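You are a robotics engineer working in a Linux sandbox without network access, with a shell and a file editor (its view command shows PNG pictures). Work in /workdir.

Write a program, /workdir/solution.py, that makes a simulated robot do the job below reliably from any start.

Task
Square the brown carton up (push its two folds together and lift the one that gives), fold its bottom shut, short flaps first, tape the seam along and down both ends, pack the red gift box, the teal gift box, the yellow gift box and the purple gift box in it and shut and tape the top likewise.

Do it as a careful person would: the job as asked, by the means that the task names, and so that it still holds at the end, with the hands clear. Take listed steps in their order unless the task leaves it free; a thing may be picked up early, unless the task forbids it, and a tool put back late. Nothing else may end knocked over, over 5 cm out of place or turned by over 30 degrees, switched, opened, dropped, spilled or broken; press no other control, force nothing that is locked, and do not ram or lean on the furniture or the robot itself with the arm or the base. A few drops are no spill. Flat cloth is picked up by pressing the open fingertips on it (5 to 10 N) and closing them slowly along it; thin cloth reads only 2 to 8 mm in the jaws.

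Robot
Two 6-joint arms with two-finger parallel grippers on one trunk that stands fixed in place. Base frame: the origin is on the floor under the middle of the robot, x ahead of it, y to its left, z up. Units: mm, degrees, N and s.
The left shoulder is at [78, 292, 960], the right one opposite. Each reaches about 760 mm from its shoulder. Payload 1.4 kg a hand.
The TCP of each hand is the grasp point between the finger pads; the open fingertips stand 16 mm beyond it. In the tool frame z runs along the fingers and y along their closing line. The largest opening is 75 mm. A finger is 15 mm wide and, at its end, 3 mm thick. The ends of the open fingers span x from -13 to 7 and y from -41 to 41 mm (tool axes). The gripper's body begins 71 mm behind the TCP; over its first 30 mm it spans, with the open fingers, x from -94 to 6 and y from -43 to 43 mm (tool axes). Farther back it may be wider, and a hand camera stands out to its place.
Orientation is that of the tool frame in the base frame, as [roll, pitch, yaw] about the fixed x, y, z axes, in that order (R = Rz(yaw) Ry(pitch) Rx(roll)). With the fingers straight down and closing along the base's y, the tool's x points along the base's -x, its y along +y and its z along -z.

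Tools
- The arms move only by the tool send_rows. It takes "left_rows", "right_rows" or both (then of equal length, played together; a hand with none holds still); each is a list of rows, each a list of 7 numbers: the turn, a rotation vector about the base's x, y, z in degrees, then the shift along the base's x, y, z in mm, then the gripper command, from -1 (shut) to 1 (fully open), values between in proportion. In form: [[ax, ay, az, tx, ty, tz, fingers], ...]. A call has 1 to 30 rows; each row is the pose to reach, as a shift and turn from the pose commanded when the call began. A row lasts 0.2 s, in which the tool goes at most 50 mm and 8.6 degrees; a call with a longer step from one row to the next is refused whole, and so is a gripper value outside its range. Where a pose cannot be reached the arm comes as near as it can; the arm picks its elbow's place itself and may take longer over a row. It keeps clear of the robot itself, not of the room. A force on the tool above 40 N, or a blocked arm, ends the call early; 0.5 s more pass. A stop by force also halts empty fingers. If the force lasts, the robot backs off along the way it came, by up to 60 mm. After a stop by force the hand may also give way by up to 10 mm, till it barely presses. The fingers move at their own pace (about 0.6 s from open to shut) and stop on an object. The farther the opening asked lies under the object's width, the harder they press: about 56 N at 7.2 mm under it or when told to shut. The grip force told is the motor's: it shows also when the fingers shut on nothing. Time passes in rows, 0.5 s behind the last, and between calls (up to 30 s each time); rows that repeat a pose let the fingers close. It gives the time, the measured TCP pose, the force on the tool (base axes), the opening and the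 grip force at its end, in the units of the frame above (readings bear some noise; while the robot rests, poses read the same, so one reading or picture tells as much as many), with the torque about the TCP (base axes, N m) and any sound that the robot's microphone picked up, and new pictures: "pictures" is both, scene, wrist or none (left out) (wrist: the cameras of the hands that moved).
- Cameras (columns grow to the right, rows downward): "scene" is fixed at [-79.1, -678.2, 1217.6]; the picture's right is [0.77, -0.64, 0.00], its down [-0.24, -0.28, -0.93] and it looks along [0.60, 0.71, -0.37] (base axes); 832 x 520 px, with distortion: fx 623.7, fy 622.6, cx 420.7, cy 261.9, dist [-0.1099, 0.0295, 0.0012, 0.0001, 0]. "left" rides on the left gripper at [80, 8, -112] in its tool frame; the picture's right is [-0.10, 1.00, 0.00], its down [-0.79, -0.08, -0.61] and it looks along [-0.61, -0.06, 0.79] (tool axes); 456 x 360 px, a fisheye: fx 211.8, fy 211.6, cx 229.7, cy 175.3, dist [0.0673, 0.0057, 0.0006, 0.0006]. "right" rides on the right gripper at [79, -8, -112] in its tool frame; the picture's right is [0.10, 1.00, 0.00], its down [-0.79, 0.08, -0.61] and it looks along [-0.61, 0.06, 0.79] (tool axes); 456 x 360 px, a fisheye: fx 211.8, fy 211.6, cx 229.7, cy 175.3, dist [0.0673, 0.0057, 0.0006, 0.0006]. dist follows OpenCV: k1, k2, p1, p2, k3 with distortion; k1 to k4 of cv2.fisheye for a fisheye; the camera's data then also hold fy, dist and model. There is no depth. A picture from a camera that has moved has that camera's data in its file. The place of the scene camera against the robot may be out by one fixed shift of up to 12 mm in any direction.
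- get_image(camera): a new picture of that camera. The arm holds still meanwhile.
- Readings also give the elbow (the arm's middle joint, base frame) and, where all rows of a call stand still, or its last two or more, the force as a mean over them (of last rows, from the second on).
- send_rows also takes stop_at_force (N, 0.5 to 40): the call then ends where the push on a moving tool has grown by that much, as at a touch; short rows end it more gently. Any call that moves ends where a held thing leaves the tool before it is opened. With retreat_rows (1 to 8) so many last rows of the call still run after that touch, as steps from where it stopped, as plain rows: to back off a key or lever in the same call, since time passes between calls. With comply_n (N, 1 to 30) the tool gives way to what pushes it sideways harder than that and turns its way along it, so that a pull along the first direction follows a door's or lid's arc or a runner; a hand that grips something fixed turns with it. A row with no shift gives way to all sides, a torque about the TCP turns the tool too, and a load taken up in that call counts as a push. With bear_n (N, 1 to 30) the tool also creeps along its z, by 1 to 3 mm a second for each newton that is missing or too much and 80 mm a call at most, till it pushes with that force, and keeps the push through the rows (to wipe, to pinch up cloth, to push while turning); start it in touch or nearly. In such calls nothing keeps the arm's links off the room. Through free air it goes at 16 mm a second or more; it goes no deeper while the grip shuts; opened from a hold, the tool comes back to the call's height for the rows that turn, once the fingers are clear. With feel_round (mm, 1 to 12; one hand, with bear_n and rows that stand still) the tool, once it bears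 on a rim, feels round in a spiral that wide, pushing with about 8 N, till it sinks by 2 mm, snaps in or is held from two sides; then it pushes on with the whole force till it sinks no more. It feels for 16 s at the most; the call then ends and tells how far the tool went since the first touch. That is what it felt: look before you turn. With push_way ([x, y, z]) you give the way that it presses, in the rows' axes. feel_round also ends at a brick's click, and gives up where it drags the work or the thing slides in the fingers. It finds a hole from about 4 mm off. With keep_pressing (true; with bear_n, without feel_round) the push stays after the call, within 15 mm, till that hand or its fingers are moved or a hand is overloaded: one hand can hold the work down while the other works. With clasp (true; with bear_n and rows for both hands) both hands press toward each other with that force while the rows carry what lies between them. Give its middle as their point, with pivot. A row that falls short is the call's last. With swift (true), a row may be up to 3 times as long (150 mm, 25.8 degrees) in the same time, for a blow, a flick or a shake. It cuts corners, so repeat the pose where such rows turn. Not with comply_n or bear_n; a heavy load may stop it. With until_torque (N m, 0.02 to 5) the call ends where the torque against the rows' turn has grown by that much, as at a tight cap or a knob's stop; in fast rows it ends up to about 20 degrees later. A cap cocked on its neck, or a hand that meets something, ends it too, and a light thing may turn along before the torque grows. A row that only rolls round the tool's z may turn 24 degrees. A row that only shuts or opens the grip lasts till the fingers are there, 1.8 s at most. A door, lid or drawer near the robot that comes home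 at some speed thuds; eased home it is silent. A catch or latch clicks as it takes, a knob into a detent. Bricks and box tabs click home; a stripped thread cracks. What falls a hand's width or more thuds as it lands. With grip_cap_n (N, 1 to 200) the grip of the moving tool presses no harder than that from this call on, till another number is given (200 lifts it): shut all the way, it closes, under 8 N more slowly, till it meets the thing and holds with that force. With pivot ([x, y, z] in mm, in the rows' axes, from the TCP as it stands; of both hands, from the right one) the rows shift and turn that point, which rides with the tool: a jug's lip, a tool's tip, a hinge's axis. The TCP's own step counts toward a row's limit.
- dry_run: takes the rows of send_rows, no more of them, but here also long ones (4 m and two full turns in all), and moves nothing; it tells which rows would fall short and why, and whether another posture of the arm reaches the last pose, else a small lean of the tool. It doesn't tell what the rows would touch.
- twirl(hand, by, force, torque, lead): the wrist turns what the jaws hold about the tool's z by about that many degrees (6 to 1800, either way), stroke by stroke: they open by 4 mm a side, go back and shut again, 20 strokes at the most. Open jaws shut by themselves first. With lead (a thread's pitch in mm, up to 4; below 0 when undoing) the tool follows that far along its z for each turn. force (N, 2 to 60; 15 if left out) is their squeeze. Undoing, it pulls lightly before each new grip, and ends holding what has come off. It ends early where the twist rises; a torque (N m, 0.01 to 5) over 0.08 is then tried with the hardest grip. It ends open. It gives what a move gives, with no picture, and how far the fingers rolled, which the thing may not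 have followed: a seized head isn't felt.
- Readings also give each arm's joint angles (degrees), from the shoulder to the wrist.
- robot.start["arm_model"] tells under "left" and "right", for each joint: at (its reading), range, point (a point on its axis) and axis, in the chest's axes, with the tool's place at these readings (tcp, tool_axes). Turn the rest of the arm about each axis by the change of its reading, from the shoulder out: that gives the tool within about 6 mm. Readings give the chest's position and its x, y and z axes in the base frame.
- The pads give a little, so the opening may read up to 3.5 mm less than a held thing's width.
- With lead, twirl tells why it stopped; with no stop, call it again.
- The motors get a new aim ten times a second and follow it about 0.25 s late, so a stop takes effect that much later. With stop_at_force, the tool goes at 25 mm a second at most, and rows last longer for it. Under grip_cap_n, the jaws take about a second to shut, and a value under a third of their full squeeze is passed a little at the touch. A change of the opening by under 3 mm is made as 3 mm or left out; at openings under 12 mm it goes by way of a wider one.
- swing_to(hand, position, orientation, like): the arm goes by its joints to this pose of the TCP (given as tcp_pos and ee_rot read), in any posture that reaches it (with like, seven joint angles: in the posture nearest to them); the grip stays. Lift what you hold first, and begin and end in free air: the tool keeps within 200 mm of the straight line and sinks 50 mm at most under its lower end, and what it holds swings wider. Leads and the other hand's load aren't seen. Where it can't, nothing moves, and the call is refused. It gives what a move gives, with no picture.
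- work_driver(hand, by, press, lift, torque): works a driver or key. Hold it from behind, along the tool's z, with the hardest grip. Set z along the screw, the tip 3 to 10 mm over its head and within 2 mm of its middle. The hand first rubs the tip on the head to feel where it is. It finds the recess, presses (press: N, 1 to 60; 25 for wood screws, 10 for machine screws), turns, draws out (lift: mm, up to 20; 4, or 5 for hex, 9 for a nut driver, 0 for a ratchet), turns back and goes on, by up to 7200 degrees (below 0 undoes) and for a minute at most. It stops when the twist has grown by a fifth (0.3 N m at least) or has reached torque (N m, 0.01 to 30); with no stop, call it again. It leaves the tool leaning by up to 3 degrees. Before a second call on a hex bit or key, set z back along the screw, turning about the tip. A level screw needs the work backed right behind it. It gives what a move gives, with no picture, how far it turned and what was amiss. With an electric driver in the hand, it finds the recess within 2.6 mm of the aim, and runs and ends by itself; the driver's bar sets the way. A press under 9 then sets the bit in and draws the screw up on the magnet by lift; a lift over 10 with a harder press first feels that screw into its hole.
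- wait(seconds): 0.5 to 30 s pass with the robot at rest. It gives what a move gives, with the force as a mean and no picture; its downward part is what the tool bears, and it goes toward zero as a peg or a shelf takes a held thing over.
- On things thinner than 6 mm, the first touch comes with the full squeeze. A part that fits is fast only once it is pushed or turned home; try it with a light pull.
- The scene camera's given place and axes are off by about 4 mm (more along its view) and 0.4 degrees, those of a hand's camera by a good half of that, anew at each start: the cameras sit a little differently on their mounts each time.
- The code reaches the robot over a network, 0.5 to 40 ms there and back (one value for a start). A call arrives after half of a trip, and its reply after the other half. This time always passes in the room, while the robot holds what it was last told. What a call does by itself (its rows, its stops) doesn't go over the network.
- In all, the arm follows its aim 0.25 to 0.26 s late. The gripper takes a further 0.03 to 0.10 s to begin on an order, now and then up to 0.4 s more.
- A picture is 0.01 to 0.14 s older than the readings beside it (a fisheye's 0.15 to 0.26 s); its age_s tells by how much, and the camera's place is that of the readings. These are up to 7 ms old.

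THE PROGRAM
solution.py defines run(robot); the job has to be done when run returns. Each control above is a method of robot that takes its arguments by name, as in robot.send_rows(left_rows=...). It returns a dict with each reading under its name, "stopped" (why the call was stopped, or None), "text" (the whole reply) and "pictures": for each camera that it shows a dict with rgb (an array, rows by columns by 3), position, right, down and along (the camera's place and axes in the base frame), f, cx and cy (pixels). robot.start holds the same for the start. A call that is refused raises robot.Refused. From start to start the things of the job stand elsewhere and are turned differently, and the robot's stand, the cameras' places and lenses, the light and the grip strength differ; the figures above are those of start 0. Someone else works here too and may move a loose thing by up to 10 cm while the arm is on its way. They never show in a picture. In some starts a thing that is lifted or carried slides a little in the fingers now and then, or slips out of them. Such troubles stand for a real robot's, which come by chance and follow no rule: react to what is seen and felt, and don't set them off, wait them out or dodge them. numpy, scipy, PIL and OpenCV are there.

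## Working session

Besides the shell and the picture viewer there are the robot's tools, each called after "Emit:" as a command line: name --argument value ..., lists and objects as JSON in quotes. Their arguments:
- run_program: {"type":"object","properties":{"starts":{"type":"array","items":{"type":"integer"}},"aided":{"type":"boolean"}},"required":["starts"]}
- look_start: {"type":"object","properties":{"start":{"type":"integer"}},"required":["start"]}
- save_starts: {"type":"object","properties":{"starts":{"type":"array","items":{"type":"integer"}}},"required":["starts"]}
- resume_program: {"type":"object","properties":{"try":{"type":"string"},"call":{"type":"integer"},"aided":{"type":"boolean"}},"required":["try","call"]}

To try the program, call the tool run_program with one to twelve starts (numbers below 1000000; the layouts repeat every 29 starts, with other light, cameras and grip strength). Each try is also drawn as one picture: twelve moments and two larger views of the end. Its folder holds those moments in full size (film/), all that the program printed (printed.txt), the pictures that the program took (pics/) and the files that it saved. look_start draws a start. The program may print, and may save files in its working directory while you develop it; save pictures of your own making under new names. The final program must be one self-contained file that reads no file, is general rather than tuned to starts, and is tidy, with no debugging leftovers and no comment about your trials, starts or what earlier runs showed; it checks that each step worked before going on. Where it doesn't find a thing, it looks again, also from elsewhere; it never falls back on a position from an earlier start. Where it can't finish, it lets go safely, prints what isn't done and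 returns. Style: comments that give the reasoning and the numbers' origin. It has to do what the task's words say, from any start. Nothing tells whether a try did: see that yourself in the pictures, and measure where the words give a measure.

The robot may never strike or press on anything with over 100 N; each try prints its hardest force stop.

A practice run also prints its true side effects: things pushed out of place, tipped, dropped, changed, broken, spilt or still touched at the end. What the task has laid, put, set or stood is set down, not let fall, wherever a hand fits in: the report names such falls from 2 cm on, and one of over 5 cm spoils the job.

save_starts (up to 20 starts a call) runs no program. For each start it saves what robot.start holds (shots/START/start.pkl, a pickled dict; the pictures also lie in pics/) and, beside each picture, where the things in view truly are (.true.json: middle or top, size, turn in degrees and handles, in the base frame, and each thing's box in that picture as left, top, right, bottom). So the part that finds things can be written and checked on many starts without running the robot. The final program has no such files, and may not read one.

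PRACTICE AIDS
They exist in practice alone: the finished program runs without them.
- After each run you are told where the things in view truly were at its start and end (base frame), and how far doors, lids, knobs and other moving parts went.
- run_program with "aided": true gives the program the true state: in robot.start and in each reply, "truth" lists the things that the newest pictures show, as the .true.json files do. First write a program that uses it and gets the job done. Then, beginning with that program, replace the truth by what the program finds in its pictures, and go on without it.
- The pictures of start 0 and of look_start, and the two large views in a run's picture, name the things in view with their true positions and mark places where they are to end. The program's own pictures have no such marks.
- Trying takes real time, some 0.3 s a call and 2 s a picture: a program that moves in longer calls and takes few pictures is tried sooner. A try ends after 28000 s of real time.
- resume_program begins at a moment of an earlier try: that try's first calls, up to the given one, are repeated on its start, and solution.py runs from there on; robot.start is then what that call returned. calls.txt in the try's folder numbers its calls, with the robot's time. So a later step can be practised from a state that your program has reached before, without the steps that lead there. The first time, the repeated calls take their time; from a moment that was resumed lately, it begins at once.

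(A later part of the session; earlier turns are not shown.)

```bash
cd /workdir; cat src/a_geometry.py src/b_motion.py
```

```text
from collections import namedtuple
from functools import lru_cache

import cv2
import numpy as np
from scipy.ndimage import map_coordinates
from scipy.optimize import least_squares
from scipy.spatial.transform import Rotation

# ---------------------------------------------------------------- geometry (mm, degrees, N)

X, Y, Z = np.eye(3)
ZERO = np.zeros(3)
TABLE = 740.0


class Trouble(Exception):
    """A step did not go as planned."""


def sind(a):
    return np.sin(np.radians(a))


def cosd(a):
    return np.cos(np.radians(a))


def norm(v):
    return np.linalg.norm(v, axis=-1)


def unit(v):
    v = np.asarray(v, float)
    return v / norm(v)[..., None]


def wrap(a, period=360):
    return (a + period / 2) % period - period / 2


def angle(a, b):
    return np.degrees(np.arccos(np.clip((unit(a) * unit(b)).sum(-1), -1, 1)))


def heading(v):
    return np.degrees(np.arctan2(v[1], v[0]))


def turn(rotvec):
    return Rotation.from_rotvec(rotvec, degrees=True).as_matrix()


def rotvec(R):
    return Rotation.from_matrix(R).as_rotvec(degrees=True)


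def about(axis, a):
    """Turn about the base's axis number 0, 1 or 2; a may be an array."""
    i, j = (axis + 1) % 3, (axis + 2) % 3
    R = np.zeros(np.shape(a) + (3, 3))
    R[..., axis, axis] = 1
    R[..., i, i] = R[..., j, j] = cosd(a)
    R[..., j, i], R[..., i, j] = sind(a), -sind(a)
    return R


def yawed(a):
    return about(2, a)


def frame(z, x):
    """The orientation with this z axis whose x axis comes nearest to x."""
    z = unit(z)
    x = unit(x - z * np.dot(x, z))
    return np.array([x, np.cross(z, x), z]).T


def between(a, b, f):
    return a + (b - a) * f


def ease(f):
    f = np.clip(f, 0, 1)
    return f * f * (3 - 2 * f)


def shortfall(value, want):
    return np.maximum(0, want - value) ** 2


class Guess:
    """Numbers to be fitted to pictures, believed to lie within `spread` of where they start."""

    def __init__(self, value, spread):
        self.value, self.mean, self.spread = (np.array(v, float) for v in (value, value, spread))


class Block:
    """A cuboid, for keeping clear of things."""

    def __init__(self, centre, axes, size):
        self.centre, self.axes, self.half = np.array(centre, float), axes, np.array(size) / 2
        self.top = self.centre[2] + np.abs(axes[2]) @ self.half

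    def distance(self, columns):
        centre, axes, half = (v.astype(columns.dtype) for v in (self.centre, self.axes, self.half))
        d = np.abs(axes.T @ (columns - centre[:, None])) - half[:, None]
        return np.sqrt((np.maximum(d, 0) ** 2).sum(0)) + np.minimum(d.max(0), 0)


# ---------------------------------------------------------------- the arms' model

# Links and ranges as robot.start["arm_model"] gives them; its third joint is a dummy.
SIDE = {"left": -1, "right": 1}
OTHER = {"left": "right", "right": "left"}
LOW = np.array([-148, -88, 20, -88, 2, -118.0])  # the elbow is straight at 14
HIGH = np.array([173, 118, 175, 88, 178, 118.0])
UPPER_ARM, FOREARM, WRIST = np.array([0, 0, 264.0]), np.array([-60, 0, 245.0]), np.array([0.25, 0, 74.26])
HAND = np.array([44, 0, 166.0])  # from the last joint to the TCP
TIP = np.array([0, 0, 16.0])
DOWN = np.diag([-1.0, 1, -1])

# The motors are springs (N m per radian: their torque over their lag). Behind the motors, unseen by
# the readings, the gears give way (degrees per N m) and have play (degrees), as the cameras show.
STIFFNESS = np.array([80, 80, 80, 10, 10, 10.0])
GIVE = np.array([0.057, 0.057, 0.057, 0.4, 0.4, 0.4])
PLAY = np.array([0, 0, 0, 0.13, 0.16, 0])


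@lru_cache
def hand_balls(h, opening):
    """The hand as balls (x, y, z, radius) in the tool frame, fingertips first.

    The fingers are wedges with a hollow -x side that thicken from 3 to 25 mm; then come the
    gripper's plate, its motor, and the camera on its bracket."""
    balls = []
    for z, back, thick in ((13, -6, 3), (4, -12, 4), (-6, -19, 7), (-16, -27, 10), (-29, -37, 16), (-42, -50, 22), (-57, -78, 25)):
        r = max(thick / 2, 3)
        across = np.linspace(back, 6 - r, int((6 - r - back) / max(1.3 * r, 7)) + 1 + (z < 10))
        balls += [(x, s * (opening + thick) / 2, z, r) for x in across for s in (-1, 1)]
    balls += [(x, y, -78, 11) for x in (-84, -64, -44, -24, -4) for y in (-34, 0, 34)] + [(-82, 0, -96, 14)]
    balls += [(-44, 0, z, 31) for z in (-108, -137, -166)]
    balls += [(5, 0, -130, 12), (30, 0, -135, 12), (55, 0, -135, 12), (86, -8 * SIDE[h], -120, 20)]
    return np.array(balls, float)


TIPS, FINGERS = 12, len(hand_balls("left", 0)) - 23  # balls of the last 25 mm, and of the whole fingers


def clearance(balls, blocks, enough=60.0):
    """Least distance of each set of balls from the blocks, up to `enough`."""
    flat = balls.reshape(-1, 4).T.astype(np.float32)
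    least = np.full(flat.shape[1], enough, np.float32)
    for block in blocks:
        close = np.flatnonzero(flat[2] - flat[3] < block.top + enough)
        least[close] = np.minimum(least[close], block.distance(flat[:3, close]) - flat[3, close])
    return least.reshape(balls.shape[:-1]).min(-1).astype(float)


def gap(a, b):
    """Least distance between two bodies; the thin fingertips are left out."""
    a, b = (v[..., v.reshape(-1, *v.shape[-2:])[0, :, 3] >= 5, :] for v in (a, b))
    a, b = ((v - [400, 0, 950, 0]).astype(np.float32) for v in (a, b))
    square = a[..., :3] @ np.swapaxes(-2 * b[..., :3], -1, -2)
    square += (a[..., :, None, :3] ** 2).sum(-1) + 1
    square += (b[..., None, :, :3] ** 2).sum(-1)
    return ((np.sqrt(square) - a[..., :, None, 3]).min(-2) - b[..., 3]).min(-1).astype(float)


def spread_orientations():
    """Tool orientations 5 degrees apart in direction (down to slightly up) and 12 in roll."""
    k = np.arange(900) + 0.5
    z, a = k / 720 - 1, k * 137.508
    directions = np.c_[np.sqrt(1 - z * z) * cosd(a), np.sqrt(1 - z * z) * sind(a), z]
    return np.concatenate([frame(d, np.array([-1, 0, -1.01])) @ yawed(np.arange(0, 360, 12)) for d in directions])


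ORIENTATIONS = spread_orientations()
JITTER = turn(np.random.default_rng(0).normal(0, 3.5, (200, 3)) * (np.arange(200) > 0)[:, None])

# A place on a planned path: where the tool point is, how the hand has turned since the path's
# start, and the blocks to keep clear of there: all of the hand, and all but its fingers.
Stop = namedtuple("Stop", "at turn blocks near opening", defaults=(np.eye(3), (), (), 0))
Choice = namedtuple("Choice", "R cost room balls variant")


class Arm:
    """An arm's kinematics. `mounting` is its shoulder's shift, and its tilt about x and y."""

    def __init__(self, hand, tilt=0.0):
        self.hand, self.side = hand, SIDE[hand]
        self.mounting = Guess([0, 0, 0, 0, tilt], [4, 4, 5, 0.5, 0.6])
        self.offset = Guess(np.zeros(6), [0.8, 0.8, 0.8, 3.5, 1.5, 3.5])  # true joint angles minus readings

    def shoulder(self):
        """Its place and axes. A shift makes up for the wrist's offset: the TCP is never read far wrong."""
        *shift, roll, pitch = self.mounting.value
        return np.array([60 + 4.4 * self.offset.value[3], -300.0 * self.side, 960]) + shift, about(0, roll) @ about(1, pitch)

    def chain(self, q):
        """For joint angles (..., 6): points on the joints, their axes, the TCP and its orientation."""
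        s, (origin, tilt) = self.side, self.shoulder()
        base = tilt @ yawed(s * q[..., 0])
        upper, fore, wrist = (base @ about(1, q[..., 1:k].sum(-1)) for k in (2, 3, 4))
        R = wrist @ about(0, s * (q[..., 4] - 90)) @ yawed(s * q[..., 5])
        links = [0 * base[..., 0], 20.26 * base[..., 0], upper @ UPPER_ARM, fore @ FOREARM, wrist @ WRIST, 0 * base[..., 0]]
        points = origin + np.cumsum(np.stack(links, -2), -2)
        axes = np.stack([s * base[..., 2]] + [base[..., 1]] * 3 + [s * wrist[..., 0], s * R[..., 2]], -2)
        return points, axes, points[..., 5, :] + R @ HAND, R

    def forward(self, q):
        return self.chain(q)[2:]

    def inverse(self, p, R):
        """Joint angles for TCP poses, and how far they stay from the limits (below 0: out of reach)."""
        s, (origin, tilt) = self.side, self.shoulder()
        c = (p - R @ HAND - origin) @ tilt
        swing = np.degrees(np.arctan2(c[..., 1], c[..., 0]))
        M = yawed(-swing) @ tilt.T @ R
        pitch = wrap(np.degrees(np.arctan2(M[..., 0, 2], M[..., 2, 2])) - 110) + 110
        w = about(1, pitch) @ WRIST
        out, up = np.hypot(c[..., 0], c[..., 1]) - 20.26 - w[..., 0], c[..., 2] - w[..., 2]
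        a, b, d = norm(UPPER_ARM), norm(FOREARM), np.hypot(out, up)
        bend = np.arccos(np.clip((d * d - a * a - b * b) / (2 * a * b), -1, 1))
        lift = np.degrees(np.arctan2(out, up) - np.arctan2(b * np.sin(bend), a + b * np.cos(bend)))
        elbow = np.degrees(bend + np.arctan2(-FOREARM[0], FOREARM[2]))
        lean = -np.degrees(np.arcsin(np.clip(M[..., 1, 2], -1, 1)))
        roll = np.degrees(np.arctan2(M[..., 1, 0], M[..., 1, 1]))
        q = np.stack([s * swing, lift, elbow, pitch - lift - elbow, 90 + s * lean, s * roll], -1)
        read = q - self.offset.value
        return q, np.minimum(np.minimum(read - LOW, HIGH - read).min(-1), (a + b - d) / 2)

    def jacobian(self, q, point):
        """Motion of a tool point (m) and turn of the tool per radian of each joint, one joint a row."""
        points, axes, p, R = self.chain(q)
        return np.hstack([np.cross(axes, p + R @ point - points) / 1000, axes])

    def beyond(self, q, torque=0):
        """How far the joints stand beyond their readings while the motors add this torque."""
        points, axes, p, R = self.chain(q)
        weights = ((2, (points[1] + points[2]) / 2, 11.8), (3, (points[2] + points[3]) / 2, 9.8), (5, points[4], 4.9), (6, p + R @ [-35, 0, -110], 7.8))
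        load = sum(np.cross(axes, points - centre)[:, 2] * weight / 1000 * (np.arange(6) < k) for k, centre, weight in weights) - torque
        return self.offset.value + GIVE * load + PLAY * np.tanh(load / 0.03)

    def body(self, q, opening=0, held=()):
        """Hand, held thing and arm as balls (..., n, 4) in the base frame."""
        points, axes, p, R = self.chain(q)
        hand = np.vstack([hand_balls(self.hand, opening), *held])
        _, root, elbow, wrist, last, _ = np.moveaxis(points, -2, 0)
        motor = self.side * axes[..., 4, :]
        arm = [last - 72 * motor, last - 40 * motor, (last + wrist) / 2]
        arm += [wrist + f * (elbow - wrist) for f in np.arange(6) / 5] + [elbow + f * (root - elbow) for f in (0.25, 0.5)]
        centres = np.concatenate([p[..., None, :] + hand[:, :3] @ np.swapaxes(R, -1, -2), np.stack(arm, -2)], -2)
        radii = np.r_[hand[:, 3], 35, 33, 33, 36, 34, 34, 34, 34, 42, 38, 38]
        return np.concatenate([centres, np.broadcast_to(radii[:, None], centres.shape[:-1] + (1,))], -1)

    def rank(self, stops, prefer, among=ORIENTATIONS, point=TIP, opening=0, want=12, other=None, keep=800):
        """Orientations for a path, best first: liked by prefer, well in reach and clear of things."""
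        cost = prefer(among)
        among, cost = among[cost < cost.min() + 200], cost[cost < cost.min() + 200]
        solved = [self.inverse(s.at - s.turn @ among @ point, s.turn @ among) for s in stops]
        margin = np.min([m for _, m in solved], 0)
        cost = cost + shortfall(margin, 16) / 15 + 5 * shortfall(margin, 7)
        best = np.argsort(cost)[:keep]
        balls = np.stack([self.body(q[best], s.opening or opening) for s, (q, _) in zip(stops, solved)], 1)
        room = np.min([np.minimum(clearance(balls[:, k, TIPS:], s.blocks), clearance(balls[:, k, FINGERS:], s.near))
                       for k, s in enumerate(stops)], 0)
        if other is not None:
            room = np.minimum(room, gap(balls, other).min(1) - 12)
        cost = cost[best] + shortfall(room, want) / 8
        order = np.argsort(cost)
        if WHY[0]: why(self, stops, among[best][order][0], point, opening, cost[order[0]])  # DEV
        return Choice(among[best][order], cost[order], np.minimum(room, margin[best] - 4)[order], balls[order], np.zeros(len(order)))

    def choose(self, stops, prefer, **options):
        rough = self.rank(stops, prefer, **options)
        fine = self.rank(stops, prefer, **dict(options, among=JITTER @ rough.R[0]))
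        note('choose', self.hand, fine.cost[0], fine.room[0], fine.R[0].T[[0, 2]].round(2).tolist())  # DEV
        if fine.room[0] < -5:
            raise Trouble(f"the {self.hand} hand finds no room to work")
        return fine.R[0]


TOLD = {h: Arm(h) for h in SIDE}  # the arms as the robot itself reckons them


def merged(rankings):
    """One ranking from {variant of the path: its ranking}."""
    fields = [np.concatenate(f) for f in zip(*(r._replace(variant=r.variant + v) for v, r in rankings.items()))]
    order = np.argsort(fields[1])
    return Choice(*(f[order] for f in fields))


def choose_both(left, right, want=28):
    """From two rankings over paths played together, the best pair that keeps the arms apart."""
    total = left.cost[:150, None] + right.cost[:150]
    best = (np.inf,)
    for i, j in zip(*np.unravel_index(np.argsort(total, axis=None)[:2500], total.shape)):
        if total[i, j] >= best[0]:
            break
        apart = gap(left.balls[i], right.balls[j]).min()
        best = min(best, (total[i, j] + shortfall(apart, want) / 8, i, j, apart))
    _, i, j, apart = best
    note('both', best, left.room[i], right.room[j], left.variant[i], right.variant[j], left.R[i].T[[0, 2]].round(2).tolist(), right.R[j].T[[0, 2]].round(2).tolist())  # DEV
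    if min(left.room[i], right.room[j], apart - 12) < -3:
        raise Trouble("the two hands find no room to work together")
    return {"left": left.R[i], "right": right.R[j]}, {"left": left.variant[i], "right": right.variant[j]}
# ---------------------------------------------------------------- moving the arms

# Where a hand is to be: its tool point `point` at `at`, turned as R, with the jaws `opening` mm
# apart (None: as they are), pushing with `force`.
Way = namedtuple("Way", "at R opening force point", defaults=(None, ZERO, TIP))
ROOM = [Block((700, 0, TABLE - 100), np.eye(3), (1000, 3000, 200)),
        Block((50, 0, 865), np.eye(3), (250, 870, 90)),  # the plate that carries the arms
        Block((400, 530, 1000), np.eye(3), (2000, 200, 2000))]  # the room's left wall
MAX_LAG = 90  # mm: a hand that trails its aim by over 100 mm counts as blocked


def together(moments):
    """[{hand: way}, ...] -> {hand: [way, ...]}"""
    return {h: [m[h] for m in moments] for h in moments[0]}


class Arms:
    """Moves the hands in true coordinates.

    The joints are springs, so a push is made by aiming each joint beyond its place by torque over
    stiffness. What friction and sag leave over is learnt from the readings as the move goes on."""

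    def __init__(self, robot):
        self.robot, self.reply = robot, robot.start
        self.model = {h: Arm(h, tilt=-1.2) for h in SIDE}
        self.nudge = {h: ZERO for h in SIDE}  # true place minus the model's, from a close look in this posture
        self.opening = {h: self.reply[h + "_opening"] for h in SIDE}
        self.held = {h: () for h in SIDE}  # balls in the tool frame
        self.load = {h: (ZERO, 0.0) for h in SIDE}  # centre in the tool frame, weight
        self.heard = []
        self.sent, self.way, self.learnt = {}, {}, {}
        for h in SIDE:
            self.take_stock(h)

    def __getitem__(self, h):
        return self.model[h]

    def reading(self, h):
        R = Rotation.from_euler("xyz", self.reply[h + "_ee_rot"], degrees=True).as_matrix()
        return TOLD[h].inverse(np.array(self.reply[h + "_tcp_pos"]), R)[0]

    def joints(self, h):
        read, way = self.reading(h), self.way[h]
        q = read + self[h].beyond(read, self.torque(h, read, way.point, way.force))
        q[0] -= 0.15 * np.tanh((self.sent[h][0] - read[0]) / 0.2)  # no weight takes up the first joint's play
        return q

    def pose(self, h):
        p, R = self[h].forward(self.joints(h))
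        return p + self.nudge[h], R

    def at(self, h):
        p, R = self.pose(h)
        return p + R @ self.way[h].point

    def width(self, h):
        return self.reply[h + "_opening"]

    def body(self, h, q=None, opening=None):
        return self[h].body(self.joints(h) if q is None else q, self.width(h) if opening is None else opening, self.held[h])

    def solve(self, h, way):
        return self[h].inverse(way.at - way.R @ way.point - self.nudge[h], way.R)

    def take_stock(self, h):
        self.sent[h], self.learnt[h], self.way[h] = self.reading(h), np.zeros(6), Way(ZERO, DOWN)
        self.way[h] = Way(*self.pose(h), point=ZERO)

    def torque(self, h, q, point, force):
        centre, weight = self.load[h]
        return self[h].jacobian(q, point)[:, :3] @ force + self[h].jacobian(q, centre)[:, 2] * weight

    def push(self, h):
        """The force with which the tool point presses, from the joints' lag, weighted by their friction."""
        q, point = self.joints(h), self.way[h].point
        torque = np.radians(self.sent[h] - self.reading(h)) * STIFFNESS - self.torque(h, q, point, ZERO)
        return np.linalg.lstsq(self[h].jacobian(q, point)[:, :3] / STIFFNESS[:, None], torque / STIFFNESS, rcond=None)[0]

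    def command(self, h, way):
        q, margin = self.solve(h, way)
        if margin < -8:
            raise Trouble(f"a place is out of the {h} hand's reach")
        torque = self.torque(h, q, way.point, way.force)
        lag = np.degrees(torque / STIFFNESS)
        lag *= MAX_LAG / max(MAX_LAG, norm(np.radians(lag) @ self[h].jacobian(q, ZERO)[:, :3]) * 1000)
        return np.clip(q - self[h].beyond(q, torque) + lag + self.learnt[h], LOW + 1, HIGH - 1)

    def take(self, reply):
        self.reply = reply
        self.heard.append(str(reply.get("heard", "")))
        self.log()  # DEV

    def play(self, tracks, **options):
        """Send {hand: rows of six joint angles and the opening}."""
        for first in range(0, max(map(len, tracks.values())), 30):
            rows = {}
            for h, track in tracks.items():
                part = track[first:first + 30]
                (p0, R0), (p, R) = TOLD[h].forward(self.sent[h]), TOLD[h].forward(part[:, :6])
                rows[h + "_rows"] = np.c_[rotvec(R @ R0.T), p - p0, np.clip(part[:, 6] / 37.5 - 1, -1, 1)].tolist()
                self.sent[h], self.opening[h] = part[-1, :6], part[-1, 6]
            self.take(self.robot.send_rows(**rows, pictures="none", **options))
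            reason = self.reply["stopped"] or next((key for key in self.reply if "out of reach" in key), None)
            if reason:
                note('CUT', reason, self.reply.get(reason))  # DEV
                self.regain()
                raise Trouble(f"a move was cut short: {reason}")

    def regain(self):
        """Rows count from the robot's own aim, which a stop changes; swing_to sets it to a known one."""
        for h in SIDE:
            self.take_stock(h)
        for h in SIDE:
            p, R = TOLD[h].forward(self.sent[h])
            try:
                self.take(self.robot.swing_to(hand=h, position=p.tolist(), like=np.insert(self.sent[h], 2, 0).tolist(),
                                              orientation=Rotation.from_matrix(R).as_euler("xyz", degrees=True).tolist()))
            except self.robot.Refused:
                continue

    def rows_between(self, h, a, b, pace):
        (p0, R0), (p1, R1) = TOLD[h].forward(a), TOLD[h].forward(b)
        return int(max(norm(p1 - p0) / pace, norm(rotvec(R1 @ R0.T)) / min(pace / 2, 6.5), np.abs(b - a).max() / 9)) + 1

    def go(self, paths, pace=15, learn=0.0, free=None, slack=14, dwell=1, **options):
        """Straight moves through {hand: way or list of ways}, `pace` mm a row.

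        Afterwards the share `learn` of the miss is added to later aims, except along free[hand],
        the direction in which the thing touched sets the place. Friction alone leaves some 5 mm:
        a miss of over `slack` means that something is in the way."""
        paths = {h: [w] if isinstance(w, Way) else w for h, w in paths.items()}
        tracks = {h: [] for h in paths}
        last = {h: self.sent[h] for h in paths}
        for goals in zip(*paths.values()):
            goals = dict(zip(paths, goals))
            count = max(self.rows_between(h, last[h], self.command(h, w), pace) for h, w in goals.items())
            for h, b in goals.items():
                a = self.way[h]
                a = a._replace(at=a.at + a.R @ (b.point - a.point), point=b.point)
                jump, spin = last[h] - self.command(h, a), rotvec(b.R @ a.R.T)
                if b.opening is not None:
                    self.opening[h] = b.opening
                for f in np.arange(1, count + 1) / count:
                    way = b._replace(at=a.at + f * (b.at - a.at), R=turn(f * spin) @ a.R, force=a.force + f * (b.force - a.force))
                    last[h] = self.command(h, way) + (1 - f) * jump
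                    tracks[h].append([*last[h], self.opening[h]])
                self.way[h] = b
        self.play({h: np.array(t + t[-1:] * dwell) for h, t in tracks.items()}, **options)
        for h in paths if learn else ():
            way, normal = self.way[h], (free or {}).get(h, ZERO)
            miss = way.at - self.at(h)
            miss = miss - normal * (miss @ normal)
            ahead = unit(way.force + 1e-9) * min(0, miss @ unit(way.force + 1e-9)) * way.force.any()  # what is pushed gave way early
            if norm(miss - ahead) > slack:
                raise Trouble(f"something is in the {h} hand's way")
            miss = np.r_[miss / 1000, np.radians(rotvec(way.R @ self.pose(h)[1].T))]
            step = np.linalg.solve(self[h].jacobian(self.joints(h), way.point).T, miss)
            self.learnt[h] = np.clip(self.learnt[h] + learn * np.degrees(step), -9, 9)

    def settle(self, paths, within=2.0, **options):
        """Go, and correct until the hands are where they should be."""
        for _ in range(3):
            self.go(paths, learn=0.85, **options)
            paths = {h: self.way[h] for h in paths}
            if max(norm(w.at - self.at(h)) for h, w in paths.items()) < within:
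                break

    def relax(self, *hands):
        for h in hands or SIDE:
            self.learnt[h] = np.zeros(6)

    def wait(self, seconds):
        self.take(self.robot.wait(seconds=seconds))

    def route(self, h, a, b, opening, blocks, other):
        """A path in joint space by two random via points: (cost, least room, its joints)."""
        rng, f = np.random.default_rng(0), np.linspace(0, 1, 9)[1:, None]

        def judge(vias):
            knots = np.concatenate([np.broadcast_to(a, vias[:, :1].shape), vias, np.broadcast_to(b, vias[:, :1].shape)], 1)
            q = (knots[:, :-1, None] + f * np.diff(knots, axis=1)[:, :, None]).reshape(len(vias), -1, 6)
            balls = self.body(h, q, opening)
            room = np.minimum(clearance(balls, blocks), gap(balls, other) - 10)
            stride = np.abs(np.diff(knots, axis=1) * [1, 1, 1, 0.6, 0.6, 0.5]).max(-1)
            cost = ((shortfall(room, 30) / 60 + shortfall(room, 8) + 1) * np.repeat(stride + 3, 8, 1)).sum(1)
            k = cost.argmin()
            return cost[k], room[k].min(), vias[k], knots[k], room[k]

        straight = a + np.outer([1 / 3, 2 / 3], b - a)
        raised = [np.array([a, b]) + [0, -lift, 0, 0, 0, 0] for lift in (6, 12, 20, 30)]
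        best = judge(straight[None])
        if best[1] < 25:
            best = judge(np.clip([straight, *raised], LOW + 4, HIGH - 4))
            for spread in (16, 12, 8, 6, 4, 25, 12, 6):
                if spread == 25 and best[1] > 8:
                    break
                noise = rng.normal(0, spread, (40, 2, 6)) * (np.arange(40) > 0)[:, None, None]
                best = judge(np.clip(best[2] + noise, LOW + 4, HIGH - 4))
        return best[0], best[1] - min(max(best[4][-1], 0), self.room(h, a, opening, blocks, other), 6), best[3]

    def room(self, h, q, opening, blocks, other):
        balls = self.body(h, q, opening)
        return min(clearance(balls, blocks), gap(balls, other) - 10)

    def travel(self, goals, blocks, pace=42):
        """Free moves to {hand: way} that keep clear of the blocks and of the other arm."""
        self.relax(*goals)
        self.nudge.update(dict.fromkeys(goals, ZERO))
        start = {h: self.joints(h) for h in SIDE}
        end = {h: np.clip(self.solve(h, w)[0], LOW + 2, HIGH - 2) for h, w in goals.items()}
        wide = {h: self.width(h) if w.opening is None else w.opening for h, w in goals.items()}
        plans = []
        for order in {tuple(goals), tuple(goals)[::-1]} if len(goals) > 1 else [tuple(goals)]:
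            now, plan = dict(start), {}
            for h in order:
                plan[h] = self.route(h, start[h], end[h], wide[h], blocks, self.body(OTHER[h], now[OTHER[h]]))
                now[h] = end[h]
            plans.append(plan)
        plan = min(plans, key=lambda p: (sum(r[0] for r in p.values()), tuple(p)))
        note('travel', {h: (round(r[0]), round(r[1])) for h, r in plan.items()})  # DEV
        if min(r[1] for r in plan.values()) < -4:
            raise Trouble("no free way for the hands")
        tracks = {}
        for h, (_, _, knots) in plan.items():
            self.way[h] = goals[h]
            knots = [self.sent[h]] + [self.command(h, Way(*self[h].forward(q), point=ZERO)) for q in (*knots[1:3], end[h])]
            legs = [np.linspace(a, b, self.rows_along(h, a, b, pace) + 1)[1:] for a, b in zip(knots, knots[1:])]
            opening = self.opening[h] if goals[h].opening is None else goals[h].opening
            tracks[h] = np.vstack(knots[:1] * (3 if opening < self.opening[h] - 5 else 0) + legs + [knots[-1]])  # jaws shut before they set off
            tracks[h] = np.c_[tracks[h], np.full(len(tracks[h]), opening)]
        if len(tracks) == 2:  # both at once where that keeps them apart too
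            count = max(map(len, tracks.values()))
            both = {h: t[np.minimum(np.arange(count), len(t) - 1)] for h, t in tracks.items()}
            apart = gap(*(self.body(h, t[:, :6] + self[h].offset.value, wide[h]) for h, t in both.items()))
            if apart.min() > min(40, apart[0] - 1, apart[-1] - 1):
                return self.play(both)
        for h, track in tracks.items():
            self.play({h: track})

    def rows_along(self, h, a, b, pace):
        p, R = TOLD[h].forward(np.linspace(a, b, 9))
        spin = norm(rotvec(R[1:] @ np.swapaxes(R[:-1], 1, 2))).max()
        return int(8 * max(norm(np.diff(p, axis=0)).max() / pace, spin / min(pace / 4, 8))) + 1
```

```bash
cd /workdir; cat src/c_things.py src/e_eyes.py
```

```text
# ---------------------------------------------------------------- the things of the job

SHORT, LONG = 0, 1
BOARD = 3.5  # thickness of the carton's card
FLAP = 76.4  # from hinge to edge
INSIDE = (150, 220)  # length of the short and the long walls
HALF_HEIGHT = (46.7, 50.7)  # the long walls are taller, so that their flaps lie on the short ones
FLAT = 2.1  # corner angle of the flat carton: the card's thickness keeps it from 0
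SIDES = [(SHORT, -1), (SHORT, 1), (LONG, -1), (LONG, 1)]


class Carton:
    """The carton as a hinged model.

    U runs along the seam, to the right; A points to the end that is worked on; N = A x U points
    away from the robot when it stands, and up when it lies. `corner` is 90 when it is square.
    `flaps` and `under` are the fold angles, in the order of SIDES, at that end and the other."""

    def __init__(self, centre, U, A=Z, corner=90.0, flaps=(0,) * 4, under=(0,) * 4):
        self.centre, self.U, self.A, self.N = np.array(centre, float), U, A, np.cross(A, U)
        self.corner, self.flaps, self.under = corner, flaps, under
        self.axes = np.array([U, self.N, A]).T
        self.yaw, self.upright, self.sealed = heading(U), A[2] > 0.5, under[0] > 45

    @classmethod
    def standing(cls, x, y, yaw, corner=90.0, sealed=False, flaps=(0,) * 4):
        """On its upright flaps, or on its sealed bottom."""
        height = HALF_HEIGHT[LONG] + (BOARD / 2 if sealed else FLAP)
        return cls((x, y, TABLE + height), yawed(yaw)[:, 0], Z, corner, flaps, (90 * sealed,) * 4)

    @classmethod
    def lying(cls, x, y, yaw, corner=90.0, sealed=False):
        """On a long wall, whose middle is at x, y, with the end to work on toward the robot."""
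        U, ahead, _ = yawed(yaw).T
        centre = np.array([x, y, TABLE + BOARD]) + INSIDE[SHORT] / 2 * (U * cosd(corner) + Z * sind(corner))
        return cls(centre, U, -ahead, corner, under=(90 * sealed,) * 4)

    def but(self, **changes):
        return Carton(**{key: changes.get(key, getattr(self, key)) for key in ("centre", "U", "A", "corner", "flaps", "under")})

    def pose(self):
        x, y, _ = self.centre if self.upright else self.wall(LONG, -1)[0]
        return x, y, self.yaw, self.corner, *self.flaps

    def posed(self, x, y, yaw, corner, *flaps):
        return (Carton.standing if self.upright else Carton.lying)(x, y, yaw, corner, self.sealed).but(flaps=flaps)

    def looseness(self):
        """By how much the corner and the flaps may be off."""
        return (0,) * 5 if self.corner < 10 else (1.5 if self.sealed else 12, *[10 if 10 < f < 80 else 5 for f in self.flaps])

    def point(self, u, n, a):
        """a counts from the short flaps' hinges."""
        return self.centre + self.axes @ [u, n, a + HALF_HEIGHT[SHORT]]

    def local(self, p):
        return (p - self.point(0, 0, 0)) @ self.axes

    def wall(self, kind, sign):
        """Its middle, its direction and its outward normal."""
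        slant = self.U * cosd(self.corner) + self.N * sind(self.corner)
        along, across = (slant, self.U * INSIDE[LONG]) if kind == SHORT else (self.U, slant * INSIDE[SHORT])
        out = sign * unit(across - along * (across @ along))
        return self.centre + sign * across / 2 + out * BOARD / 2, along, out

    def flap(self, kind, sign, fold, end=1):
        """The middle of its hinge, its direction from there, and the normal of its outer face."""
        middle, _, out = self.wall(kind, sign)
        A = end * self.A
        return middle + A * HALF_HEIGHT[kind], A * cosd(fold) - out * sind(fold), out * cosd(fold) + A * sind(fold)

    def panel(self, kind, sign, fold, end=1):
        hinge, outward, normal = self.flap(kind, sign, fold, end)
        return Block(hinge + outward * FLAP / 2, np.array([self.wall(kind, sign)[1], outward, normal]).T, (INSIDE[kind] - 6, FLAP, BOARD))

    def panels(self):
        """{(end, kind, sign): Block}; end 0 is the wall."""
        panels = {}
        for k, (kind, sign) in enumerate(SIDES):
            middle, along, out = self.wall(kind, sign)
            panels[0, kind, sign] = Block(middle, np.array([along, self.A, out]).T, (INSIDE[kind], 2 * HALF_HEIGHT[kind], BOARD))
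            for end, folds in ((1, self.flaps), (-1, self.under)):
                panels[end, kind, sign] = self.panel(kind, sign, folds[k], end)
        return panels

    def blocks(self, *but_for):
        return [block for key, block in self.panels().items() if key not in but_for]

    def faces(self):
        """The blocks as pictures show them: when it lies flat, its dark rims are lost in their shadows."""
        return [Block(b.centre + 1.25 * Z, b.axes, 2 * b.half - [0, 1, 2.5]) if self.corner < 10 else b for b in self.blocks()]

    def hull(self):
        """One block round the walls and what is below them."""
        top = self.point(0, 0, 6)
        size = (227 + 150 * abs(cosd(self.corner)), 150 * sind(self.corner) + 7, top[2] - TABLE)
        return Block((*top[:2], (top[2] + TABLE) / 2), self.axes, size)


GIFTS = ("red", "teal", "yellow", "purple")
GIFT = np.array([54, 54, 76.0])
ON_BOARD = TABLE + 8

# A thing that stands level: the middle of its foot, and its yaw.
Place = namedtuple("Place", "foot yaw")


def gift_block(gift):
    return Block(gift.foot + Z * GIFT[2] / 2, yawed(gift.yaw), GIFT)


# The tape gun in its own frame: the origin is the roller's middle, x runs from the handle to the
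# nose, y from the roller's side to the roll's. It lies with z up.
ROLL = np.array([-104.5, 57.5, 0])  # middle of the roll of tape, whose radius is 55
ROLLER = 12.5  # radius
GUN_CENTRE, GUN_WEIGHT = np.array([-121, 50, 0.0]), 4.4
GUN_BALLS = np.array([(x, 33, 0, 20) for x in (-281, -251, -221, -191)] + [(-6, 8, z, 20) for z in (-15, 15)]
                     + [(*(ROLL + 28 * yawed(a)[:, 0]), 36) for a in range(0, 360, 60)], float)


def gun_frame(gun):
    """Origin and axes of a lying gun, whose Place is that of its roll."""
    axes = yawed(gun.yaw)
    return gun.foot + Z * 29 - axes @ ROLL, axes


def gun_blocks(gun):
    origin, axes = gun_frame(gun)
    return ([Block(origin + axes @ [-232, 33, 0], axes, (126, 22, 36)), Block(origin + axes @ [-16, 10, 0], axes, (60, 50, 58))]
            + [Block(origin + axes @ ROLL, axes @ yawed(a), (102, 43, 58)) for a in (0, 45, 90, 135)])
# ---------------------------------------------------------------- finding the things

PARK = {"left": Way(np.array([250, 230, 990.0]), DOWN, 75), "right": Way(np.array([250, -110, 990.0]), DOWN, 75)}
ASIDE = {"left": Way(np.array([240, 335, 985.0]), DOWN), "right": Way(np.array([250, -360, 990.0]), DOWN)}

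# Postures from which the hand's camera sees the middle of the table. They lie as far apart in
# every joint as can be, so that the pictures tell the joints' offsets apart.
SURVEY = {"left": [(59, -18, 124, 50, 118, -30), (23, 27, 87, 29, 85, -105), (21, 37, 56, 79, 84, -107), (62, 71, 29, 71, 160, -98),
                   (63, 29, 107, -8, 109, 108), (8, 25, 124, -25, 32, 104), (-6, 62, 51, 77, 15, 70), (-8, -6, 129, 34, 25, 82)],
          "right": [(-10, -12, 110, 70, 85, -20), (-34, -11, 114, 64, 69, -109), (-23, 39, 64, 76, 72, -80), (45, 42, 84, 36, 159, -99),
                    (65, 35, 72, 79, 135, -95), (51, -15, 129, 44, 115, 105), (14, 25, 102, 41, 52, 97), (-32, 44, 95, 23, 10, 104)]}
UNSEEN = [Block((700, 0, TABLE), np.eye(3), (1000, 3000, 200)), Block((800, -130, 860), np.eye(3), (330, 700, 260))]  # before the first look
BOARDS = {"gift": (200, 200), "tape": (329, 159)}


# The shapes as pictures show them: the dark rims of flat things are lost in their shadows, and a gift's edges are rounded.

def flat_shape(x, y, yaw):
    return Carton.lying(x, y, yaw, FLAT).faces()


def gift_shape(x, y, yaw, z):
    return [Block((x, y, z + GIFT[2] / 2), yawed(yaw), GIFT - 1.4)]


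def gun_shape(x, y, yaw):
    """The gun's red parts: the hub's disc, as six crossed strips, and the handle."""
    origin, axes = gun_frame(Place(np.array([x, y, ON_BOARD]), yaw))
    hub = [Block(origin + axes @ (ROLL + [0, 1.5, 24.5]), axes @ yawed(a), (75.5, 20.2, 1)) for a in range(0, 180, 30)]
    return hub + [Block(origin + axes @ [-229, 32, -2], axes, (126, 19, 30))]


def card_shape(x, y, yaw):
    """The card with the instructions: an A3 sheet that leans back."""
    axes = yawed(yaw) @ about(1, 30)
    return [Block(np.array([x, y, TABLE + 5]) + axes[:, 2] * 148.5, axes, (3, 420, 297))]


def board_shape(name):
    return lambda x, y, yaw: [Block((x, y, ON_BOARD - 0.75), yawed(yaw), (*BOARDS[name], 1.5))]


def board_block(name, x, y, yaw):
    return Block((x, y, TABLE + 4), yawed(yaw), (*BOARDS[name], 8))


def facing(views, x, y, span, count=4):
    """The pictures that show this part of the table best."""
    spots = np.array([(x + a * span[0], y + b * span[1], TABLE + 40) for a in np.linspace(-1, 1, 7) for b in np.linspace(-1, 1, 7)])
    return sorted(views, key=lambda v: -(sample(v.usable, v.project(spots)) * v.lens["f"] ** 0.5 / norm(spots - v.position)).sum())[:count]


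def locate(views, thing, tries, others=(), free=()):
    """Seeks a thing in ever wider (span, turns, step) until it is found."""
    start = thing.pose.value.copy()
    for span, turns, step in tries:
        thing.pose = Guess(start, thing.pose.spread)
        search(facing(views, *start[:2], span), thing, span, turns, step)
        refine(facing(views, *thing.pose.value[:2], (50, 50), 5), [thing], [thing.pose, *free], others)
        note('  locate', thing.colour, thing.pose.value, round(100 * thing.fit), thing.seen)  # DEV
        if thing.found():
            return True
    return False


class Eyes:
    """Knows where the things are."""

    def __init__(self, robot, arms):
        self.robot, self.arms = robot, arms
        pictures = robot.start["pictures"]
        self.cameras = {h: Camera(pictures[h], arms[h], TOLD[h].forward(arms.reading(h))) for h in SIDE}
        self.cameras["scene"] = Camera(pictures["scene"])
        self.gifts, self.boards, self.card, self.gun, self.edge = {}, {}, [], None, None

    def blocks(self, but_for=None):
        return self.footprints() + self.gift_blocks(but_for) + (gun_blocks(self.gun) if self.gun else [])

    def gift_blocks(self, but_for=None):
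        return [gift_block(gift) for name, gift in self.gifts.items() if name != but_for]

    def footprints(self):
        return [*self.boards.values(), *self.card]

    def take(self, name):
        arms, camera = self.arms, self.cameras[name]
        picture, joints = self.robot.get_image(camera=name)["pictures"][name], None
        if camera.arm:  # the picture's own pose is newer than the last readings
            position, axes = told_pose(picture)
            R = axes @ camera.axes.T
            joints = arms.joints(name) - arms[name].offset.value + TOLD[name].inverse(position - R @ camera.position, R)[0] - arms.reading(name)
        taken(self, name, picture, joints)  # DEV
        return View(camera, picture, joints, np.vstack([arms.body(h) for h in SIDE]) + [0, 0, 0, 3])

    def tour(self):
        """Pictures from all the survey's postures; the first and the last are the fixed camera's."""
        arms = self.arms
        arms.travel(PARK, ROOM + UNSEEN)
        views = [self.take(name) for name in ("scene", "right", "left")]
        for h in SIDE:
            for q in SURVEY[h]:
                arms.travel({h: Way(*arms[h].forward(np.array(q, float)), 75, point=ZERO), OTHER[h]: ASIDE[OTHER[h]]}, ROOM + UNSEEN)
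                views.append(self.take(h))
        arms.travel(PARK, ROOM + UNSEEN)
        return views + [self.take("scene")]

    def survey(self):
        """Calibrates arms and cameras on the flat carton, then finds everything else; returns the carton."""
        for _ in range(3):
            views = self.tour()
            flat = Thing(flat_shape, "brown", (480, -110, -60))
            if not any(locate([v], flat, [((150, 170), range(-88, 90, 4), 10)], free=[v.camera.error]) for v in views[:3]):
                continue
            after = Thing(flat_shape, "brown", flat.pose.value)
            refine(views[-1:], [after], [after.pose])
            if after.found() and norm(after.pose.value - flat.pose.value) < 4 or not after.sought:  # nobody has moved it meanwhile
                return self.study(views[:-1], flat)
        raise Trouble("the flat carton is not to be seen")

    def study(self, views, flat):
        calibration = [g for camera in self.cameras.values() for g in camera.guesses()] + [v.stray for v in views]
        for doubt in 1, 0.3:
            for view in views[1:]:
                align(view, [flat], doubt)
            refine(views, [flat], [flat.pose, *calibration], reaches=(8, 6, 4))

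        things = {name: Thing(gift_shape, name, (500, 150, 0, ON_BOARD), (15, 15, 10, 0)) for name in GIFTS}
        things["gun"], things["card"] = Thing(gun_shape, "red", (580, -480, 0)), Thing(card_shape, "white", (780, -130, 0))
        found = {name: locate(views, things[name], [((200, 180), range(0, 90, 18), 7), ((260, 600), range(0, 90, 18), 7)]) for name in GIFTS}
        found["gun"] = locate(views, things["gun"], [((180, 150), range(-24, 25, 6), 8), ((260, 300), range(-180, 180, 8), 8)])
        if not all(found.values()):
            raise Trouble("not to be seen: " + ", ".join(name for name in found if not found[name]))
        x, y, yaw = things["gun"].pose.value
        things["tape"] = Thing(board_shape("tape"), "brown", (x - 36 * cosd(yaw), y - 36 * sind(yaw), yaw))
        things["gift"] = Thing(board_shape("gift"), "brown", (*np.mean([things[name].pose.value[:2] for name in GIFTS], 0), 0))
        tall = gun_blocks(Place(np.array([x, y, ON_BOARD]), yaw)) + [b for name in GIFTS for b in things[name].blocks()]
        locate(views, things["tape"], [((40, 40), range(-12, 13, 4), 8), ((130, 130), range(-32, 33, 4), 8)], tall)
        locate(views, things["gift"], [((60, 60), range(0, 90, 5), 8), ((160, 160), range(0, 90, 5), 8)], tall)
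        locate(views, things["card"], [((170, 240), range(-24, 25, 4), 12)], tall)

        sharp = [flat] + [things[name] for name in (*GIFTS, *BOARDS)]
        refine(views, sharp, [t.pose for t in sharp] + calibration, tall[:-4], (5, 3, 3))
        refine(views, [things["gun"]], [things["gun"].pose], reaches=(4, 3))
        x, y, yaw = things["gun"].pose.value
        self.gun, self.card = Place(np.array([x, y, ON_BOARD]), yaw), things["card"].blocks()
        self.gifts = {name: Place(things[name].pose.value[[0, 1, 3]], things[name].pose.value[2]) for name in GIFTS}
        self.boards = {name: board_block(name, *things[name].pose.value) for name in BOARDS}
        self.edge = self.table_edge(views, flat)
        report(self, views, flat, things)  # DEV
        return Carton.lying(*flat.pose.value, FLAT)

    def table_edge(self, views, flat):
        """The front edge runs along y, where the table's grey ends most sharply."""
        x, y = np.meshgrid(np.arange(520, 180, -4.0), np.arange(-700, 380, 8.0), indexing="ij")
        spots = np.stack([x, y, np.full_like(x, TABLE)], -1)
        bare = clearance(np.pad(spots, ((0, 0), (0, 0), (0, 1)))[:, :, None], self.blocks() + flat.blocks()) > 12
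        weights = [sample(v.usable, v.project(spots)) * bare for v in views]
        grey = sum(w * sample(v.colour("grey"), v.project(spots)) for v, w in zip(views, weights)).sum(1) / (sum(weights).sum(1) + 1e-6)
        return x[np.convolve(grey, [-1] * 4 + [1] * 4, "valid").argmax() + 4, 0] + 2

    def carton_thing(self, box, spread):
        return Thing(lambda *pose: box.posed(*pose).faces(), "brown", box.pose(), spread)

    def look(self, *guesses):
        """From the parked hands and the fixed camera: the carton, as the guess that fits best; also sees to the other things."""
        views = [self.take(name) for name in ("scene", "right", "left")]
        best = (0, None)
        for attempt in ((28, 28), range(-9, 10, 3), 7), ((150, 150), range(-88, 90, 6), 10):
            for guess in guesses:
                thing = self.carton_thing(guess, (15, 15, 8, *guess.looseness()))
                locate(views, thing, [attempt], self.blocks(), [v.stray for v in views])
                best = max(best, (thing.fit * (thing.seen > 40), guess.posed(*thing.pose.value)), key=lambda b: b[0])
            if best[0] > 0.7:
                break
        seen(self, best, views)  # DEV
        if best[0] < 0.5:
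            raise Trouble("the carton is not to be seen")
        for name in list(self.gifts) + ["gun"] * bool(self.gun):
            self.check(views, name, best[1])
        return best[1]

    def check(self, views, name, box, close=False):
        """Follows a gift or the gun if it has been moved; a close look is trusted in any case. Returns how far it went."""
        place = self.gun if name == "gun" else self.gifts[name]
        others = box.blocks() + self.gift_blocks(name)
        if name == "gun":
            thing, turns = Thing(gun_shape, "red", (*place.foot[:2], place.yaw)), range(-60, 61, 6)
        else:
            thing, turns = Thing(gift_shape, name, (*place.foot[:2], place.yaw, place.foot[2]), (15, 15, 10, 0)), range(-45, 45, 15)
        start = thing.pose.value.copy()
        refine(views, [thing], [thing.pose], others, (10, 6, 3, 3) if close else (4, 3))
        note('check', name, thing.pose.value - start, round(100 * thing.fit), thing.seen)  # DEV
        if not close and (thing.found() or thing.sought < 25):
            return 0
        if not thing.found():
            thing.pose = Guess(start, (15, 15, 10, 5)[:len(start)])
            if not locate(views, thing, [((130, 130), turns, 6)], others):
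                if close:
                    raise Trouble(f"the {name} thing is not where it was")
                return 0
        x, y, yaw, *z = thing.pose.value
        found = Place(np.array([x, y, self.ground(x, y) if z else ON_BOARD]), yaw)
        if name == "gun":
            self.gun = found
        else:
            self.gifts[name] = found
        return norm(found.foot - place.foot) + abs(yaw - place.yaw)

    def ground(self, x, y):
        return ON_BOARD if clearance(np.array([(x, y, TABLE + 4, 0)]), self.boards.values()) < 0 else TABLE

    def sight(self, hands, box):
        """A close look at the carton, which corrects these hands' places against it."""
        views = [self.take(h) for h in hands]
        for view in views:
            view.stray.spread[:] = np.repeat([0.25, 3.5], 3)
        thing = self.carton_thing(box, (0, 0, 0.5, *np.divide(box.looseness(), 4)))
        refine(views, [thing], [thing.pose] + [v.stray for v in views], self.blocks(), (8, 5, 3))
        note('sight', *[v.stray.value for v in views], thing.pose.value - thing.pose.mean, round(100 * thing.fit), thing.seen)  # DEV
        draw(f'sight{CALL[0]}.png', len(views), 1.5)  # DEV
        if thing.sought > 30 and thing.fit < 0.35:
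            raise Trouble("the carton is not where it was")
        for h, view in zip(hands, views):
            self.arms.nudge[h] = view.stray.value[3:]
```

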